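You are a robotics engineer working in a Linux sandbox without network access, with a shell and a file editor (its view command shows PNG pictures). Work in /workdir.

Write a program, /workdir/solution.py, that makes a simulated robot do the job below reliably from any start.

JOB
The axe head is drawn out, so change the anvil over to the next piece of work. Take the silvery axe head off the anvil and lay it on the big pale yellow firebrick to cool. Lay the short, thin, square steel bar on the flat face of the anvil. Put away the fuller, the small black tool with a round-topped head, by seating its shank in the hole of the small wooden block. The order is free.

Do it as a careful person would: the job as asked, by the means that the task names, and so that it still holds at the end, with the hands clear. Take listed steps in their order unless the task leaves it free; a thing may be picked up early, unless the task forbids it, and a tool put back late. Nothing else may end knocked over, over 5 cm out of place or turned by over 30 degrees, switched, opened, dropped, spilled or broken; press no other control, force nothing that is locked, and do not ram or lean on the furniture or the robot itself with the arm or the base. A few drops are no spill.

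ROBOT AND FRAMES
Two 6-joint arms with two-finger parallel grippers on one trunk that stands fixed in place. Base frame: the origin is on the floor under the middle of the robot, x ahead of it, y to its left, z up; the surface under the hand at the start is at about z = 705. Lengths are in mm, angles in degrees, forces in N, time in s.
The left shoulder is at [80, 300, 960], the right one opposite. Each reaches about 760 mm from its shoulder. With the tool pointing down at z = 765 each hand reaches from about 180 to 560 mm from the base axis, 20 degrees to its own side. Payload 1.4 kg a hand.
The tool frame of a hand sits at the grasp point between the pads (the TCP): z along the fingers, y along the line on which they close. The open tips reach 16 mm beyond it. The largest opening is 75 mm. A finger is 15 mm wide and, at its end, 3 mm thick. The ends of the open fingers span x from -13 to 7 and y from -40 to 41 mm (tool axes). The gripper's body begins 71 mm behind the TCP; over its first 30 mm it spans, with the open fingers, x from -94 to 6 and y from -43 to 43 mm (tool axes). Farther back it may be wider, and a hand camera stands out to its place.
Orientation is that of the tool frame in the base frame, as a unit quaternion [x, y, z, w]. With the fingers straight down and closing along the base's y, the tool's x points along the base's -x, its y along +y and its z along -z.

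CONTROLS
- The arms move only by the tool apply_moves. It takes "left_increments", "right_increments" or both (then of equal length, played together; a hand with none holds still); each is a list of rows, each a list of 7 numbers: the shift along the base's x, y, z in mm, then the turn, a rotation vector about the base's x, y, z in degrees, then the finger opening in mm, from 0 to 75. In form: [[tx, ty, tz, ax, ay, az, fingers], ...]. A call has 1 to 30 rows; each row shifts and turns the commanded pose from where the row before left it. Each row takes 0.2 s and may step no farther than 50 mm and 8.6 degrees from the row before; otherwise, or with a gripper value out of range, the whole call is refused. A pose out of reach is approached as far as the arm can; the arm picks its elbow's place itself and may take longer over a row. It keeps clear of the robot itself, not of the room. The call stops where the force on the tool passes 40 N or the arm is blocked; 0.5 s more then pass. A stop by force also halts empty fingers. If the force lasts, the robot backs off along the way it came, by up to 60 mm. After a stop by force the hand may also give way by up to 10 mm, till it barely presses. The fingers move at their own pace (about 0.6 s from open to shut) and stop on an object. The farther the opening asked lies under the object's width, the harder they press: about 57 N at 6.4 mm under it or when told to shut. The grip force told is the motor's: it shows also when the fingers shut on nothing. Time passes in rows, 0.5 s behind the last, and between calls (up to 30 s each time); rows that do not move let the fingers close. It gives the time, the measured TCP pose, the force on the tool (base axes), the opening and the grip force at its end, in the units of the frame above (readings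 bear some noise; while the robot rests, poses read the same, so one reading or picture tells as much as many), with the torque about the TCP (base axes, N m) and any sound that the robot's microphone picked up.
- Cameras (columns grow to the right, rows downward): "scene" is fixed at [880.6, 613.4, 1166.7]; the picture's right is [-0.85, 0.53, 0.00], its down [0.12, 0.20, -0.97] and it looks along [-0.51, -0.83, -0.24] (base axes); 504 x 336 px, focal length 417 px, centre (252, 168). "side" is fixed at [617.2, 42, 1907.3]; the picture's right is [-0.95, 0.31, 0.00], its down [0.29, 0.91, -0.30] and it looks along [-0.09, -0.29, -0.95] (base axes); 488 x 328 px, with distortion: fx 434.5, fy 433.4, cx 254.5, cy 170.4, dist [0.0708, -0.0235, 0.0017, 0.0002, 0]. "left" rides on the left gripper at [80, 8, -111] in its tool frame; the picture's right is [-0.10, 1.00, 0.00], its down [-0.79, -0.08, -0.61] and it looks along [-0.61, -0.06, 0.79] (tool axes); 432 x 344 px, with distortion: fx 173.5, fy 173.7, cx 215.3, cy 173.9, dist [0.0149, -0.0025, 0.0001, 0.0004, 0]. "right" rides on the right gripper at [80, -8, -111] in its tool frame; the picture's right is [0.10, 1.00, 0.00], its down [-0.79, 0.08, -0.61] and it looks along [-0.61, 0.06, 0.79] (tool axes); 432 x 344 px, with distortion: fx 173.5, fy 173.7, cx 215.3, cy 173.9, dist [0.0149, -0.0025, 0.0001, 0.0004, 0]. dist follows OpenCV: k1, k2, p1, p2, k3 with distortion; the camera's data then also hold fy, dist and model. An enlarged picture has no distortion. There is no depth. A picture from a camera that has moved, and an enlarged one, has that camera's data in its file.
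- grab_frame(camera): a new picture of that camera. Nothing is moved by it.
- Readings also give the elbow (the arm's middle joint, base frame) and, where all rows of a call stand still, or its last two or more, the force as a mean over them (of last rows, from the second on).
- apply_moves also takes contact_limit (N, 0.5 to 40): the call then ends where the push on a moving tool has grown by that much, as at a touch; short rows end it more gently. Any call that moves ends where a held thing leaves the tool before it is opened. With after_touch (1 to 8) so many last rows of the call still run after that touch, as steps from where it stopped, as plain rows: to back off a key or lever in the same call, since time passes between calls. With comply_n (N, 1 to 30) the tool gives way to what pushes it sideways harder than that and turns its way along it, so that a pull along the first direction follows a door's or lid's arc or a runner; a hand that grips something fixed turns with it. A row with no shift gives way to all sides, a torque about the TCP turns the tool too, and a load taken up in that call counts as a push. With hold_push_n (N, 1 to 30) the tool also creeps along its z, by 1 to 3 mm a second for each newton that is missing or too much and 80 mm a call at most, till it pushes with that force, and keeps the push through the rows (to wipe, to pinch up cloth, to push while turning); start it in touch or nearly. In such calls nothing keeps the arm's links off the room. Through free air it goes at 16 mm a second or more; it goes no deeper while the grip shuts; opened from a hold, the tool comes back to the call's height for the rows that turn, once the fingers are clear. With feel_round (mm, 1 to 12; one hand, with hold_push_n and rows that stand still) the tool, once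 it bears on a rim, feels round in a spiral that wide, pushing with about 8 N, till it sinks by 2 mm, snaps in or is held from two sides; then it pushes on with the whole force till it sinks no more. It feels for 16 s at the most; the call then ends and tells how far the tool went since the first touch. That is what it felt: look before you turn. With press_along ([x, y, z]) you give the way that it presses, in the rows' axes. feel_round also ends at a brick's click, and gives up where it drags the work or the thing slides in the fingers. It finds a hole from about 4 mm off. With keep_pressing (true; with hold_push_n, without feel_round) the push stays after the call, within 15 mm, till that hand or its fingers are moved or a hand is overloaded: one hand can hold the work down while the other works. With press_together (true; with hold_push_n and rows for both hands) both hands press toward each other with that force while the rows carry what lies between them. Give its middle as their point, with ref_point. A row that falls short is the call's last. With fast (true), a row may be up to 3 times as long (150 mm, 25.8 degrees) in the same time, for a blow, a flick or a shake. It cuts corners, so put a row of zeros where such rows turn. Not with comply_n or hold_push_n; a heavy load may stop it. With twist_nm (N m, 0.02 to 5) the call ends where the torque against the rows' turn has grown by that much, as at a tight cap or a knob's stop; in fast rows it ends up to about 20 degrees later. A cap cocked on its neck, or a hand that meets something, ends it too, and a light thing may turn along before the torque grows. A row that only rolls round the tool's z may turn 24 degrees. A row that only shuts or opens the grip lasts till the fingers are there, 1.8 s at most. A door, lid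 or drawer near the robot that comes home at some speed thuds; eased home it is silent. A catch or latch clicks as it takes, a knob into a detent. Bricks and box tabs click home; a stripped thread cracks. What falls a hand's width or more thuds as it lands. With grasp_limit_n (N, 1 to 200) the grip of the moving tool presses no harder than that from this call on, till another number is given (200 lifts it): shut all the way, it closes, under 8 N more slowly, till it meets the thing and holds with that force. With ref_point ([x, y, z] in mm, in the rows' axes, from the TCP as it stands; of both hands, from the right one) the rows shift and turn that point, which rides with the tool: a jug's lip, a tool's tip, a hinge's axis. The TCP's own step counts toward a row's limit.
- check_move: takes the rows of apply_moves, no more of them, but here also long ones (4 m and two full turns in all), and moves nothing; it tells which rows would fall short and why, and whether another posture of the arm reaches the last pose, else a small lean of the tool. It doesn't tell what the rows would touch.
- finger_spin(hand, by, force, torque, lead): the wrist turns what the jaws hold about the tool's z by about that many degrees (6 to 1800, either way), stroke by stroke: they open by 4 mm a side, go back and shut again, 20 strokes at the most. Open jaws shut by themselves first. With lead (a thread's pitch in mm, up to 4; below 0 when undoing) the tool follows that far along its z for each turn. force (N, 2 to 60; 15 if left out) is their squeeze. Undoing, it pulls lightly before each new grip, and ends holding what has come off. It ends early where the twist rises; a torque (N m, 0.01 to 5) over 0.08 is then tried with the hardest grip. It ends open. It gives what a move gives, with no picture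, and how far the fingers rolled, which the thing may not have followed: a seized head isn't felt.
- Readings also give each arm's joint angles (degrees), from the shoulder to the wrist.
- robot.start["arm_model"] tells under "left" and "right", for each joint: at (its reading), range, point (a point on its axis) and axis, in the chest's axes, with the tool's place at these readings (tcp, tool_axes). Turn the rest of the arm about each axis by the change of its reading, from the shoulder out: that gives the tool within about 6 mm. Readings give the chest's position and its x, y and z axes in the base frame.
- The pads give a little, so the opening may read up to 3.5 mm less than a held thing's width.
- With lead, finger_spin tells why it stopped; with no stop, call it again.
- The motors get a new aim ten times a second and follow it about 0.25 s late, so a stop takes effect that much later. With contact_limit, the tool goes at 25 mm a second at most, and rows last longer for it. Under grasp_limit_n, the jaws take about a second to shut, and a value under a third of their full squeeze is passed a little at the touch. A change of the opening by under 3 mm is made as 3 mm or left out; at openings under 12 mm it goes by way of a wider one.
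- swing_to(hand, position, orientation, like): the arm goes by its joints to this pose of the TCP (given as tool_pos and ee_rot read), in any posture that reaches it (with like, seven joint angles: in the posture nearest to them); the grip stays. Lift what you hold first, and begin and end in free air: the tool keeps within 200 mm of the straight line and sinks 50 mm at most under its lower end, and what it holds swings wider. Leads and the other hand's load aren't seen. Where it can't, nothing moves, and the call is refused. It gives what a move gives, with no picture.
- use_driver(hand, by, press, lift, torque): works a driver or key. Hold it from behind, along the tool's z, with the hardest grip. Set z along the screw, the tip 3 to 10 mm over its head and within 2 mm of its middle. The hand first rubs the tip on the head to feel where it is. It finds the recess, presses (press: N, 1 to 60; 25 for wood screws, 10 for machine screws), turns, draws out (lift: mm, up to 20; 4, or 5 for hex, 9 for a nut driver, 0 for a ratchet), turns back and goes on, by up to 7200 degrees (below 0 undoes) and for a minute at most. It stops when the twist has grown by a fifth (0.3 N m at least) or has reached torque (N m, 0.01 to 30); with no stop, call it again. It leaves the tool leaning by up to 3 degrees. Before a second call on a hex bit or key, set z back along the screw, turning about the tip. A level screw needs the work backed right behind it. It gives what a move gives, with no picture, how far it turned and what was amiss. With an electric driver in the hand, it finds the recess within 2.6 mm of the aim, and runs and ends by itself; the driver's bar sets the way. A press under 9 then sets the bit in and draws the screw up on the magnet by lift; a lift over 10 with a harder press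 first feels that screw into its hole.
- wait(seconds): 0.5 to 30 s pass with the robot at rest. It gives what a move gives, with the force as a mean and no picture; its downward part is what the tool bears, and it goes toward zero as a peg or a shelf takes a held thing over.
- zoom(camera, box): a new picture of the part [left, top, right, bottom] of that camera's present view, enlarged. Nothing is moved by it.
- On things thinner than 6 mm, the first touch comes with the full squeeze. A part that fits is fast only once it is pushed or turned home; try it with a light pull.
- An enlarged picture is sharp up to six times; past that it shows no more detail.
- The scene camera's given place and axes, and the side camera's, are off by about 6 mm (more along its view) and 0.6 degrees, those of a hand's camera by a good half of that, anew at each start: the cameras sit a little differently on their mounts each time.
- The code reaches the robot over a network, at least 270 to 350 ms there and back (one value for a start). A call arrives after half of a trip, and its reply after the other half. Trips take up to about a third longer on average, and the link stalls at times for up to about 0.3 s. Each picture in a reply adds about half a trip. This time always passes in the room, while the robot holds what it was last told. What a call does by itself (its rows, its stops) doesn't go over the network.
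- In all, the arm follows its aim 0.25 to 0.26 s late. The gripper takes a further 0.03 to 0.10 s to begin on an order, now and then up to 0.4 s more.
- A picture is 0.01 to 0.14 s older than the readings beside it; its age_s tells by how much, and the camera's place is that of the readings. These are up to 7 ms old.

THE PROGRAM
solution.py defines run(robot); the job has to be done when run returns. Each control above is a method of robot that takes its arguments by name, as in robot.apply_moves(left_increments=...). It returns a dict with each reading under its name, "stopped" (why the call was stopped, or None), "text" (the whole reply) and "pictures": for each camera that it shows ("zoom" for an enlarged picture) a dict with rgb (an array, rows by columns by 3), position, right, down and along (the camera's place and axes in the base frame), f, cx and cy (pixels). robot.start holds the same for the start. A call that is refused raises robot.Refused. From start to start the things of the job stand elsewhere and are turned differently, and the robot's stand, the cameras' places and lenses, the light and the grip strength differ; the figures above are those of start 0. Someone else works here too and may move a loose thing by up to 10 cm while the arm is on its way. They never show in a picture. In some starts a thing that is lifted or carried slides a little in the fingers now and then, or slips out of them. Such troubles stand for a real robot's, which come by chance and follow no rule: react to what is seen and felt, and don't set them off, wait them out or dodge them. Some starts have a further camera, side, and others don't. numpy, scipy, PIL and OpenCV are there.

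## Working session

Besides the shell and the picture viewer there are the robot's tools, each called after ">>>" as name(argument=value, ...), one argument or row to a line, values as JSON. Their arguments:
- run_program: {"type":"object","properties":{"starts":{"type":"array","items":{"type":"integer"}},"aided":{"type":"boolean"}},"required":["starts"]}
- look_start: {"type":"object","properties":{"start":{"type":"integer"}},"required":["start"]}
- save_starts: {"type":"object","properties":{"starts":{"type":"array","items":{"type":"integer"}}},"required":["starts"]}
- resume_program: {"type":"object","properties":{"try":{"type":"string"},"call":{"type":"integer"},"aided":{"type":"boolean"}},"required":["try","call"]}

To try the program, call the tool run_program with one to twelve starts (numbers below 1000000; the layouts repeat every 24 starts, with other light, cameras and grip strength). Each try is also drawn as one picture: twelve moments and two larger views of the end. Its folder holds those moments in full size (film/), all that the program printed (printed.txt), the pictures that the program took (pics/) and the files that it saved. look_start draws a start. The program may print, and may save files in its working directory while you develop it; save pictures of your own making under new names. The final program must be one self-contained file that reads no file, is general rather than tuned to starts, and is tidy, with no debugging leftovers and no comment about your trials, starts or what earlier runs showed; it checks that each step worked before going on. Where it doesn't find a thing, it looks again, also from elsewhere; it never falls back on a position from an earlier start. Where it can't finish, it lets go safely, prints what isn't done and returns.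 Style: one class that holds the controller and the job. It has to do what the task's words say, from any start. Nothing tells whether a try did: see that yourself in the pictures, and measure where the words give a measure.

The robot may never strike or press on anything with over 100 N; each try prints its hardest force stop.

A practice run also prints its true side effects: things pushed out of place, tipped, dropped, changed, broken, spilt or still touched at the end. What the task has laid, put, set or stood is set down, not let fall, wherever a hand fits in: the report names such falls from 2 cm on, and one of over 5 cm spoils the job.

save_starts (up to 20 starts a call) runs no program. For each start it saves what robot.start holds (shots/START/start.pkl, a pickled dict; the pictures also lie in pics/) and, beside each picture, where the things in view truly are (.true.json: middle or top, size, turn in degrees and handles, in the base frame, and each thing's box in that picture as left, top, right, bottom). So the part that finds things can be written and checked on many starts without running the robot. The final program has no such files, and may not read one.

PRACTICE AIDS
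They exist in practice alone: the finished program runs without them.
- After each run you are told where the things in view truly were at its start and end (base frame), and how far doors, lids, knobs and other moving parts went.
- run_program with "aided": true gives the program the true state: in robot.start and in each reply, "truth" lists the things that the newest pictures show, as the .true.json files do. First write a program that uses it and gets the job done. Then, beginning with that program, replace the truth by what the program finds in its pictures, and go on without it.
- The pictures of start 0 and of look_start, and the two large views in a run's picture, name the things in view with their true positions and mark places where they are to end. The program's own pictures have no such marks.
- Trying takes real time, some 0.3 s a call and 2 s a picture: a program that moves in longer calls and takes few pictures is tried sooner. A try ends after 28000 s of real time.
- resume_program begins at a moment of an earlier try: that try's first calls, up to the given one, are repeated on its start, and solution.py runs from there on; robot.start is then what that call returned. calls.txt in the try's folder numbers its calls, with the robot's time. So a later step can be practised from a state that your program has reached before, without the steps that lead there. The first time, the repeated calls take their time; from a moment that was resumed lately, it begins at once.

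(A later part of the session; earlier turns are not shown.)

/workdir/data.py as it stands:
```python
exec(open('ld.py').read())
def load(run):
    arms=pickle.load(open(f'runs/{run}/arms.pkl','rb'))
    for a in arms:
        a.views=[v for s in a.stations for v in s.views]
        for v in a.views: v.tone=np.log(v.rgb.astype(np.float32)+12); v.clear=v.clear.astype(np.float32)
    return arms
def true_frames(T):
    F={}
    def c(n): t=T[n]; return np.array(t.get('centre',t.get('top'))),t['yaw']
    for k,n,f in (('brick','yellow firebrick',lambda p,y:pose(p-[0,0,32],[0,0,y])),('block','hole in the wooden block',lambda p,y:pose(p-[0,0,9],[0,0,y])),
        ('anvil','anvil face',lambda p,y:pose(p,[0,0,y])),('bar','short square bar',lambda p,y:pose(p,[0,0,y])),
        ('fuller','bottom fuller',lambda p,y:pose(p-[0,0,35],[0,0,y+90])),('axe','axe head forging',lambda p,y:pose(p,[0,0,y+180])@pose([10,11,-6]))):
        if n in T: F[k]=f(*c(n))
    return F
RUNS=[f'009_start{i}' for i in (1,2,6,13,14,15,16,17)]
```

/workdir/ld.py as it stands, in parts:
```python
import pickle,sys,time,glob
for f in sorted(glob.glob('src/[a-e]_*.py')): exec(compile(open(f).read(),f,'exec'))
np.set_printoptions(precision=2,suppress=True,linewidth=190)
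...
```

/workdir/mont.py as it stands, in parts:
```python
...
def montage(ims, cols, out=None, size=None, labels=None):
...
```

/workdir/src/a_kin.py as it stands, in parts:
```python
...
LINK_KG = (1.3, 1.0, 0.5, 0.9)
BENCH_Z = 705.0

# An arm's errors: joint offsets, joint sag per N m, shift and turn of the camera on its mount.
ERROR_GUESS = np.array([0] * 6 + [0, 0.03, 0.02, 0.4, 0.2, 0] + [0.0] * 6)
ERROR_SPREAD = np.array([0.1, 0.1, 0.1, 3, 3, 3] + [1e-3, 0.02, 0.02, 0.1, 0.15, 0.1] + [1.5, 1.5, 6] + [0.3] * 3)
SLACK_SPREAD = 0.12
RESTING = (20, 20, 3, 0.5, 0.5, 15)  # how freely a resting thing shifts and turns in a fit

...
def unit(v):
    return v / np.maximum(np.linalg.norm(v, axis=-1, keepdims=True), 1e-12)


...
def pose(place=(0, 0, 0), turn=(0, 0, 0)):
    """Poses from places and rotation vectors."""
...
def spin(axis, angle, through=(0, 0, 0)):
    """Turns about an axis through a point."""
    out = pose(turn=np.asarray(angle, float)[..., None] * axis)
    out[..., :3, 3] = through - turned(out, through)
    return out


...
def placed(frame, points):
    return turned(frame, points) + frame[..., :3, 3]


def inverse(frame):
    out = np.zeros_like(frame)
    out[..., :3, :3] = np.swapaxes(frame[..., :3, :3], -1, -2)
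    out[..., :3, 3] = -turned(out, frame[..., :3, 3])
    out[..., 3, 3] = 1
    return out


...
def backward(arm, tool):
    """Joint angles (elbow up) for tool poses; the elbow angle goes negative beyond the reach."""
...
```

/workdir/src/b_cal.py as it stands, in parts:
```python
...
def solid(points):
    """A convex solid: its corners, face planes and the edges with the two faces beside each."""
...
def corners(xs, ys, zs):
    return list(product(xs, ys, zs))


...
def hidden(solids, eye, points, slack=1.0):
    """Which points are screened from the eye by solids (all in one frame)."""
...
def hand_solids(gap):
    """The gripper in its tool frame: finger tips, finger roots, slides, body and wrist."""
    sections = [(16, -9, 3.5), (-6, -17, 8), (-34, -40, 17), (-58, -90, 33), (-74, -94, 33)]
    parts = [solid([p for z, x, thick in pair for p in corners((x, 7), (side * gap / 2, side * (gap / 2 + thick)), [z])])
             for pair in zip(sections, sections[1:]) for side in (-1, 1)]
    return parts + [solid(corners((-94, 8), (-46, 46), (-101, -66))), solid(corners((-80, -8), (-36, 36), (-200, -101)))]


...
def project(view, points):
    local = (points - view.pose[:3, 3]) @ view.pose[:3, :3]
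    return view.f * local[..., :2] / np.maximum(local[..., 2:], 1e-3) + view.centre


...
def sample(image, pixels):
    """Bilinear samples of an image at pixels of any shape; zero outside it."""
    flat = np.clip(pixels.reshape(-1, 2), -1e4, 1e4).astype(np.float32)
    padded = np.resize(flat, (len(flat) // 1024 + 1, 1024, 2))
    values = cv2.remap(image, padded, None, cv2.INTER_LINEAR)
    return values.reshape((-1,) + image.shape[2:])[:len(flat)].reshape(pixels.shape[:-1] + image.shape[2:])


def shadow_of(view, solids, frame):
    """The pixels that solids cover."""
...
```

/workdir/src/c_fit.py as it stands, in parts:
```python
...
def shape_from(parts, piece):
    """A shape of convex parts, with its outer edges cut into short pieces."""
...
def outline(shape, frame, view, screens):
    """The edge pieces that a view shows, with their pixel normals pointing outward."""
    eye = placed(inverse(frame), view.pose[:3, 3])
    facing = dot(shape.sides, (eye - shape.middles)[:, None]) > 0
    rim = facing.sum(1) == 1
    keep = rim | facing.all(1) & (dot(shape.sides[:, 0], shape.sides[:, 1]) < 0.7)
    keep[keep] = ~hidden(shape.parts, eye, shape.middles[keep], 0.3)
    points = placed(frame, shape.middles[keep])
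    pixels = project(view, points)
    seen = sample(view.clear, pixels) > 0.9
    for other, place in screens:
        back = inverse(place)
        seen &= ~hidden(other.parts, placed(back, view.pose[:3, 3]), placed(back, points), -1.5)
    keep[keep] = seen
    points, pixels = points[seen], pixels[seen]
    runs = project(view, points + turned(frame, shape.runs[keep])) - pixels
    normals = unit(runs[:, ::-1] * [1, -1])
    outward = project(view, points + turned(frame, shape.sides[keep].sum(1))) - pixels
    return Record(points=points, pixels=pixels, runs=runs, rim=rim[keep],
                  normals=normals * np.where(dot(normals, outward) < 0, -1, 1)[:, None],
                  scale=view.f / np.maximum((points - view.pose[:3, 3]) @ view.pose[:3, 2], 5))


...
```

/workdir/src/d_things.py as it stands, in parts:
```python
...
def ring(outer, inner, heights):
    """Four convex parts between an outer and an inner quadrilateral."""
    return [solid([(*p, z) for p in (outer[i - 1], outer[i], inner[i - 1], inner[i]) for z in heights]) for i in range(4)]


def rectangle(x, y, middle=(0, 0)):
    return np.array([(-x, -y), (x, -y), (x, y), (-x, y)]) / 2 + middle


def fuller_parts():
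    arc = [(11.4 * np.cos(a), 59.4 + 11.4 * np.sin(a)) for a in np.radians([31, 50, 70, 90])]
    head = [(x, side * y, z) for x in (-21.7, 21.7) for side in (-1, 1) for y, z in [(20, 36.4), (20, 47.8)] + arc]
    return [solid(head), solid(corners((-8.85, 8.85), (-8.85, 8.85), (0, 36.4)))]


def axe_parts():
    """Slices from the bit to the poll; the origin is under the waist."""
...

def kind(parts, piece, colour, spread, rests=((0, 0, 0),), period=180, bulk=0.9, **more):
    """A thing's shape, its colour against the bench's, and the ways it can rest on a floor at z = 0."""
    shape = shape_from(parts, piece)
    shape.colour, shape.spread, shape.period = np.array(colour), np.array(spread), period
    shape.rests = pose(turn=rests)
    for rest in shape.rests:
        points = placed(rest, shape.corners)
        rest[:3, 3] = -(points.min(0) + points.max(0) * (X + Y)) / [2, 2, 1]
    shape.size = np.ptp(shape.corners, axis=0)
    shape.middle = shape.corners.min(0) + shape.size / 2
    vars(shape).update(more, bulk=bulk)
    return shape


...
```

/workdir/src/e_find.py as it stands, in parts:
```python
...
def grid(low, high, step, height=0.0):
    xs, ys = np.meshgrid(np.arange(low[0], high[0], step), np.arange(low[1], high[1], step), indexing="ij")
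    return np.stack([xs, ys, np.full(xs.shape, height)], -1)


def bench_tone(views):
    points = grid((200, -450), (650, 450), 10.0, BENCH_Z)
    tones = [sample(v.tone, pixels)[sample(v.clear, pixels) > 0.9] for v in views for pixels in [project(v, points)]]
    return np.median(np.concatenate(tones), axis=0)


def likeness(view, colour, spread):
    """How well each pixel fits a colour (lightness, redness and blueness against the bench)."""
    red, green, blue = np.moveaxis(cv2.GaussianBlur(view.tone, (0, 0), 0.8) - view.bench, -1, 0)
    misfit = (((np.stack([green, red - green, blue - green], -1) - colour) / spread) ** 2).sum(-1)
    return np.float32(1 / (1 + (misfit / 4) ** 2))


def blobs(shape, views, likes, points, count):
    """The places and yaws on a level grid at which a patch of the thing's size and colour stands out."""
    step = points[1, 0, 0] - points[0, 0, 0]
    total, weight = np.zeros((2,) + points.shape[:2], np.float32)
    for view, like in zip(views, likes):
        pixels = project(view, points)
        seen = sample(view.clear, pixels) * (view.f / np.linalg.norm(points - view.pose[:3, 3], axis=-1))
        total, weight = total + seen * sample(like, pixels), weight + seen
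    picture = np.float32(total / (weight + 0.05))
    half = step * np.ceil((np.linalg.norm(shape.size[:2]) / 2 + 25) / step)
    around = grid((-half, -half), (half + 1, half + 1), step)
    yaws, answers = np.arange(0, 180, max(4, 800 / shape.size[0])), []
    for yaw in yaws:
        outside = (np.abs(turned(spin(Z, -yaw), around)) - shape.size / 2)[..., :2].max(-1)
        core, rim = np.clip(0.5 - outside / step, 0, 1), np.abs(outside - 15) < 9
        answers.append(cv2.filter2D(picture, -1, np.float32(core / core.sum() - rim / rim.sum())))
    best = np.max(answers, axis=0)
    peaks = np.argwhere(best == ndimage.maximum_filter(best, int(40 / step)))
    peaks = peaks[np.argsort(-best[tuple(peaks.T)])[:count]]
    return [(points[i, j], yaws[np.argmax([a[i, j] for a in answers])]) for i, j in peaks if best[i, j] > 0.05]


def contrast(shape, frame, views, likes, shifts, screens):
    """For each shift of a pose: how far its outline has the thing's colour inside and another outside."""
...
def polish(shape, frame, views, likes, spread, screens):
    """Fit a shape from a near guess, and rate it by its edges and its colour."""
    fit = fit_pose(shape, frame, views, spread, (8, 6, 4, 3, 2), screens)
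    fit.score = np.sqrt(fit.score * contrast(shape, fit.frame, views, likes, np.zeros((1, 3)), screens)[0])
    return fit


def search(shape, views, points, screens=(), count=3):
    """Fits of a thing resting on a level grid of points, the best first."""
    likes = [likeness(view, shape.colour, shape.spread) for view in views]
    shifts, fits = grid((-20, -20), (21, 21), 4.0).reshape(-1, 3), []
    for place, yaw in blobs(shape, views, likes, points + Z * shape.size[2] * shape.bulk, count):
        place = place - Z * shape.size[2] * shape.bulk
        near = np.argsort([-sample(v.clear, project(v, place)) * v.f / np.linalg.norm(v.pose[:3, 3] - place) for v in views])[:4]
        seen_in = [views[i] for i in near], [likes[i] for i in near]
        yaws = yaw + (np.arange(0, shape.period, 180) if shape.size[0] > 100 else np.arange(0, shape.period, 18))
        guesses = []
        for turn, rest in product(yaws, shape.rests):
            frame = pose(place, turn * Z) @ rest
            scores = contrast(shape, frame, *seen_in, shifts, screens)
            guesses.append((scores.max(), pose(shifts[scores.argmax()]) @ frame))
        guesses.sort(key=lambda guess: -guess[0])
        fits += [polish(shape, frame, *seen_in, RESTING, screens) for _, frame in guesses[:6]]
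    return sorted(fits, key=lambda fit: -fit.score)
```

View /workdir/pics/a.png

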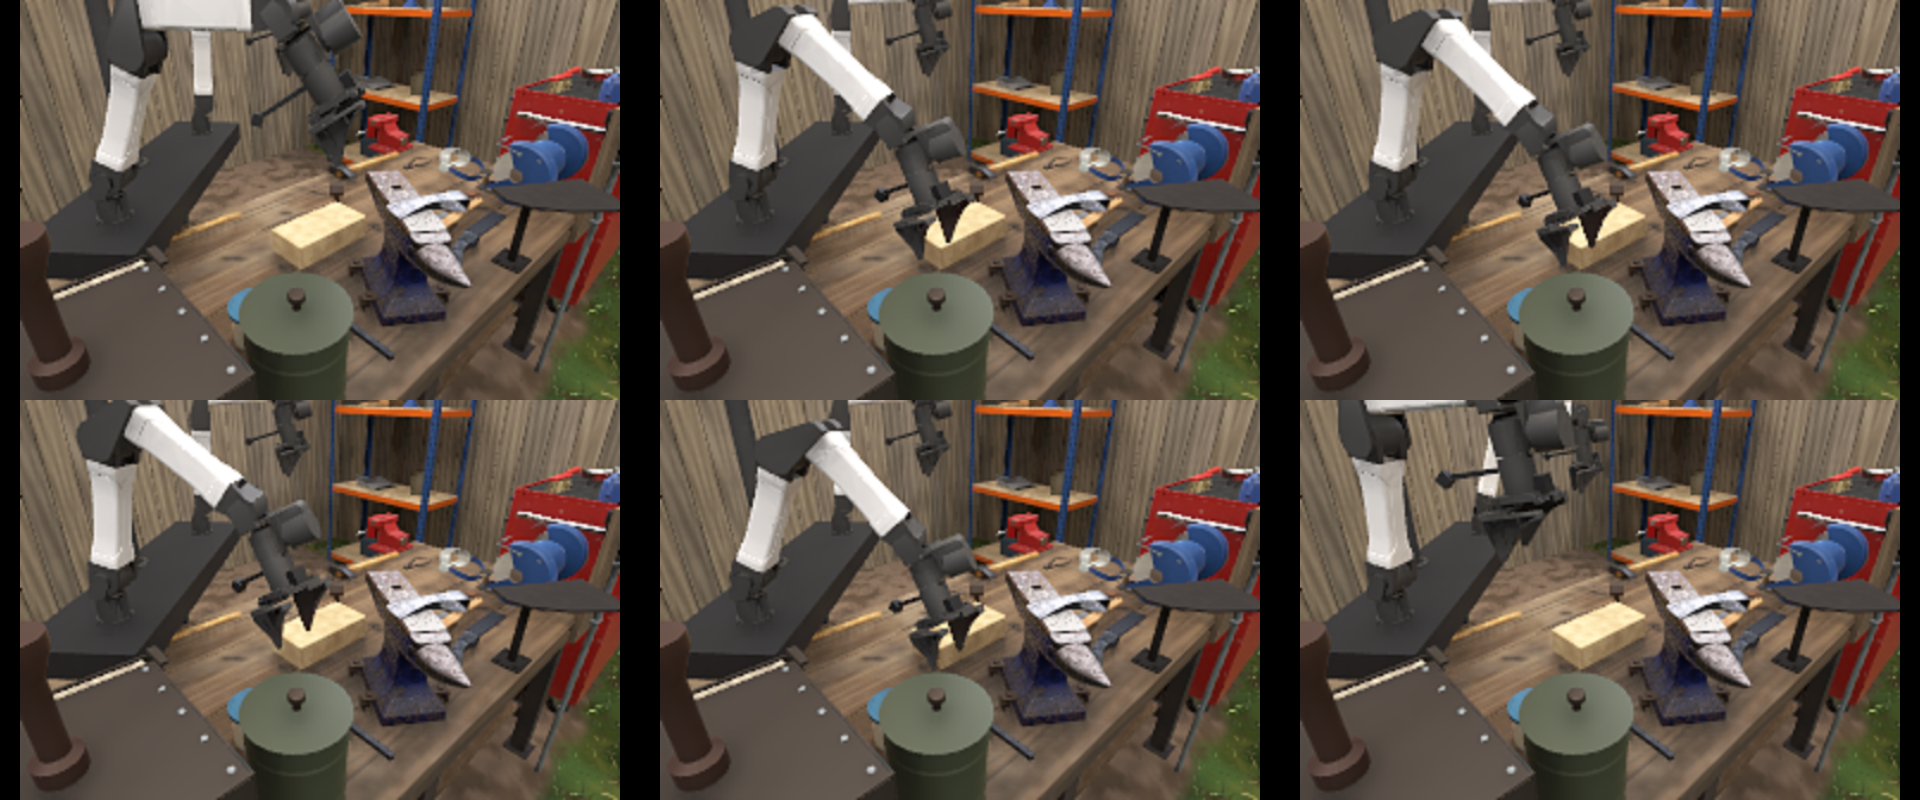

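```bash
cd /workdir; python - <<'E'
s=open('src/d_things.py').read()
s=s[:s.index('def kind(')]
s+='''def anvil_body():
    """The slab and the horn under the face, whose middle is the origin."""
    return [solid(corners((-190, 115), (-43, 41), (-70, -1))),
            solid(corners([115], (-38, 38), (-80, -14)) + corners([238], (-5, 5), (-30, -20)))]


def grasps_about(point, axis, width, cost, backs):
    """Tool poses that close along an axis, from all round it: (pose, width, cost)."""
    square = pose(point, np.cross(Y, axis) * 90)
    return [(square @ spin(Y, angle) @ spin(Z, flip) @ pose(-back * Z), width, cost + back / 12)
            for angle, flip, back in product(range(0, 360, 5), (0, 180), backs)]


def kind(parts, piece, colour, spread, **traits):
    """A thing's shape, its colour against the bench's, and the ways it can rest on a floor at z = 0."""
    shape = shape_from(parts, piece)
    vars(shape).update(dict(colour=colour, spread=spread, body=parts, rests=[(0, 0, 0)], period=180, bulk=0.9, grips=[]), **traits)
    shape.size = np.ptp(shape.corners, axis=0)
    shape.middle = shape.corners.min(0) + shape.size / 2
    shape.rests = pose(turn=shape.rests)
    for rest in shape.rests:
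        points = placed(rest, shape.corners)
        rest[:3, 3] = -(points.min(0) + points.max(0) * (X + Y)) / [2, 2, 1]
    if shape.grips:
        shape.grasps, shape.widths, shape.costs = map(np.array, zip(*(g for grip in shape.grips for g in grasps_about(*grip))))
    return shape


KINDS = dict(
    brick=kind([solid(corners((-115, 115), (-57, 57), (0, 64)))], 14, (0.67, -0.06, -0.05), (0.2, 0.05, 0.08)),
    block=kind(ring(rectangle(80, 70), rectangle(21, 21), (0, BLOCK_TOP)), 7, (0.25, 0.03, -0.1), (0.3, 0.05, 0.06)),
    anvil=kind(ring([(-187, -39), (89, -33), (89, 37), (-187, 37)], rectangle(21, 20.5, (-94, 2)), (-0.8, 0)), 11,
               (0.47, -0.13, 0.2), (0.25, 0.06, 0.07), period=360, body=anvil_body()),
    axe=kind(axe_parts(), 10, (0.57, -0.16, 0.21), (0.25, 0.06, 0.07), period=360, rests=[(0, -3, 0), (180, 0, 0)],
             kg=0.6, opening=75, grips=[((-4, 1, 14), Y, 29, 0, (0, 5))]),
    bar=kind([solid(corners((-85, 85), (-6, 6), (-6, 6)))], 8, (-0.15, -0.16, 0.23), (0.35, 0.08, 0.11),
             kg=0.19, opening=50, grips=[((0, 0, 11), Y, 12, 0, [0])]),
    fuller=kind(fuller_parts(), 7, (-0.72, 0.0, 0.04), (0.3, 0.07, 0.09), period=360, bulk=0.45,
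                rests=[(0, 0, 0), (121.5, 0, 0), (90, 0, 0), (0, 90, 0), (73, 0, 0), (0, 70.6, 0)],
                kg=0.43, opening=75, grips=[((0, 0, 54), X, 43, 0, (0, 6)), ((0, 0, 44), Y, 40, 1, (0, 4))]))
SHAPES = KINDS
'''
open('src/d_things.py','w').write(s)

s=open('src/a_kin.py').read()
s=s.replace("BENCH_Z = 705.0\n","BENCH_Z = 705.0\nANVIL_TOP, BLOCK_TOP, SHANK = 215.0, 44.0, 36.4\nMAP_LOW, MAP_HIGH, MAP_STEP = np.array([0, -860]), np.array([940, 860]), 4.0\n")
s=s.replace("RESTING = (20, 20, 3, 0.5, 0.5, 15)","RESTING = (20, 20, 3, 0.1, 0.1, 15)")
open('src/a_kin.py','w').write(s)

s=open('src/c_fit.py').read()
s=s.replace("""    for other, place in screens:
        back = inverse(place)
        seen &= ~hidden(other.parts, placed(back, view.pose[:3, 3]), placed(back, points), -1.5)""","""    for other in screens:
        back = inverse(other.frame)
        seen &= ~hidden(other.shape.body, placed(back, view.pose[:3, 3]), placed(back, points + 4 * unit(view.pose[:3, 3] - points)), 0)""")
open('src/c_fit.py','w').write(s)

s=open('src/e_find.py').read()
s=s[:s.index('def search(')]
s+='''def nearest_fit(shape, frames, views, likes, reach, spread, screens):
    """The best fit from guesses that may be off by a reach; each guess has a weight."""
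    shifts, guesses = grid((-reach, -reach), (reach + 1, reach + 1), 4.0).reshape(-1, 3), []
    for frame, weight in frames:
        scores = contrast(shape, frame, views, likes, shifts, screens)
        guesses.append((scores.max() * weight, weight, pose(shifts[scores.argmax()]) @ frame))
    fits = []
    for _, weight, frame in sorted(guesses, key=lambda guess: -guess[0])[:8]:
        fits.append(polish(shape, frame, views, likes, spread, screens))
        fits[-1].score *= weight
    return max(fits, key=lambda fit: fit.score)


def search(shape, views, floors, screens, count):
    """Fits of a thing resting on one of some floors (a level grid and its mask), the best first."""
    likes, fits = [likeness(view, shape.colour, shape.spread) for view in views], []
    for points, allowed in floors:
        for place, yaw in blobs(shape, views, likes, points, allowed, count):
            sharpness = [sample(v.clear, project(v, place)) * v.f / np.linalg.norm(v.pose[:3, 3] - place) for v in views]
            best = np.argsort(sharpness)[-4:]
            yaws = yaw + np.arange(0, shape.period, 180 if shape.size[0] > 100 else 18)
            frames = [(pose(place, turn * Z) @ rest, 0.9 if i else 1) for turn in yaws for i, rest in enumerate(shape.rests)]
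            fits.append(nearest_fit(shape, frames, [views[i] for i in best], [likes[i] for i in best], 20, RESTING, screens))
    return sorted(fits, key=lambda fit: -fit.score)
'''
s=s.replace("def blobs(shape, views, likes, points, count):","def blobs(shape, views, likes, points, allowed, count):")
s=s.replace("""        pixels = project(view, points)
        seen = sample(view.clear, pixels) * (view.f""","""        pixels = project(view, points + Z * shape.size[2] * shape.bulk)
        seen = sample(view.clear, pixels) * (view.f""")
s=s.replace("    best = np.max(answers, axis=0)\n","    best = np.max(answers, axis=0) * allowed\n")
open('src/e_find.py','w').write(s)
E
cat > src/f_plan.py <<'E'


# ---------------------------------------------------------------- room to move

def carve(views, things):
    """An upper bound on the height of whatever stands on the bench, from where bare wood is seen."""
    points = grid(MAP_LOW, MAP_HIGH, MAP_STEP)[::2, ::2]
    depths = []
    for view in views:
        bare = cv2.medianBlur(np.uint8(likeness(view, (-0.05, 0, 0), (0.25, 0.045, 0.055)) > 0.45), 5)
        depth = np.float32(bare * 1e4)
        for thing in things:
            covered = cv2.dilate(shadow_of(view, thing.shape.body, thing.frame), np.ones((5, 5))) > bare
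            depth[covered] = 1e4 if thing.shape.grips else np.linalg.norm(middle_of(thing) - view.pose[:3, 3])
        depths.append(depth * (view.clear > 0.9))
    heights = np.full(points.shape[:2], BENCH_Z + ANVIL_TOP - 20, np.float32)
    for level in np.arange(heights.max(), BENCH_Z, -10):
        for view, depth in zip(views, depths):
            spots = points + level * Z
            heights[sample(depth, project(view, spots)) > np.linalg.norm(spots - view.pose[:3, 3], axis=-1)] = level - 10
    heights = np.maximum(ndimage.grey_opening(heights, 2), BENCH_Z)
    return heights.repeat(2, 0).repeat(2, 1)


def relief_of(things):
    """The height of the bench and of things on it, widened by a margin."""
    heights = np.full(grid(MAP_LOW, MAP_HIGH, MAP_STEP).shape[:2], BENCH_Z, np.float32)
    parts = [placed(thing.frame, part.corners) for thing in things for part in thing.shape.body]
    for points in sorted(parts, key=lambda p: p[:, 2].max()):
        cells = np.int32((points[:, 1::-1] - MAP_LOW[::-1]) / MAP_STEP * 8)
        cv2.fillConvexPoly(heights, cv2.convexHull(cells), float(points[:, 2].max()), shift=3)
    return ndimage.maximum_filter(heights, 3)


def clearance(heights, points):
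    cells = np.clip(np.int32((points[..., :2] - MAP_LOW) / MAP_STEP + 0.5), 0, np.array(heights.shape) - 1)
    return points[..., 2] - heights[cells[..., 0], cells[..., 1]]


def middle_of(thing):
    return placed(thing.frame, thing.shape.middle)


def hand_points(gap):
    """Points that span the hand, with its camera and wrist, in the tool frame."""
    points = [s.corners for s in hand_solids(gap)] + [corners((70, 92), (-20, 20), (-122, -100)),
                                                      corners((-90, -40, 0, 40), [0], (-75, -115)),
                                                      corners((-85, 0), (-45, 45), (-200, -265))]
    return np.unique(np.concatenate(points), axis=0)


def joint_margins(arm, tools):
    q = backward(arm.actual, tools)
    return np.minimum(q - arm.limits[:, 0], arm.limits[:, 1] - q), q


def awkwardness(arm, tools, gap, known, unknown):
    """What it costs to grasp or let go at tool poses; infinite where joints or things forbid it."""
    costs = np.full(tools.shape[:-2], np.inf)
    able = (tools[..., 2, 2] < -0.25) & (np.linalg.norm(tools[..., :3, 3] - arm.base, axis=-1) < 780)
    if able.any():
        able[able] = joint_margins(arm, tools[able])[0].min(-1) > 3
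    if not able.any():
        return costs
    tools, hand = tools[able], hand_points(gap)
    margins, q = joint_margins(arm, tools)
    for other in (tools @ pose(-STAND_OFF * Z), pose(LIFT * Z) @ tools):
        margins = np.minimum(margins, joint_margins(arm, other)[0])
    points = hand @ np.swapaxes(tools[:, :3, :3], 1, 2) + tools[:, None, :3, 3]
    room = clearance(known, points)
    body_room = room[:, hand[:, 2] < -20].min(1)
    cost = (np.exp(-np.maximum(margins, 0) / [6, 6, 12, 6, 12, 8]) * [4, 4, 6, 4, 4, 4]).sum(1)
    cost += ((q[:, 4] - 90) / 70) ** 2 + (q[:, 5] / 130) ** 2 + 5 * np.exp(-np.maximum(body_room, 0) / 7)
    cost += np.clip(10 - clearance(unknown, points[:, hand[:, 2] < -20]), 0, 40).max(1) / 8
    costs[able] = np.where((margins.min(1) > 1) & (room.min(1) > -2) & (body_room > 3), cost, np.inf)
    return costs
E
python - <<'E'
s=open('/workdir/src/a_kin.py').read()
s=s.replace("MAP_LOW, MAP_HIGH","STAND_OFF, LIFT = 55.0, 35.0  # before a grasp, along the fingers; after it, upward\nMAP_LOW, MAP_HIGH",1)
open('/workdir/src/a_kin.py','w').write(s)
E
sed -i "s/src\/\[a-e\]_/src\/[a-f]_/" ld.py
cat > d3.py <<'E'
exec(open('data.py').read())
ims=[]
for run in RUNS[:6]:
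    R,L=load(run); F=true_frames(R.views[-1].truth); F['fuller']=true_frames(R.views[0].truth)['fuller']; V=[v for v in R.views if v.tag=='survey']
    b=bench_tone(V)
    for v in R.views: v.bench=b
    things=[Record(shape=KINDS[k],frame=F[k]) for k in KINDS]
    t=time.time(); H=carve(V,things); K=relief_of(things); print(time.time()-t,H.shape,K.shape)
    im=cv2.applyColorMap(np.uint8(np.clip((H-705)*1.2,0,255)),cv2.COLORMAP_JET)[:K.shape[0],:K.shape[1]]
    im[cv2.Canny(np.uint8(K-705),10,20)>0]=255
    ims.append(im[::-1,::-1].copy())
montage(ims,2,'pics/a.png',size=(860,470))
E
python d3.py
```

```text
0.3008995056152344 (236, 430) (235, 430)
0.29297375679016113 (236, 430) (235, 430)
0.28728485107421875 (236, 430) (235, 430)
0.28283190727233887 (236, 430) (235, 430)
0.28469181060791016 (236, 430) (235, 430)
0.28337860107421875 (236, 430) (235, 430)
```

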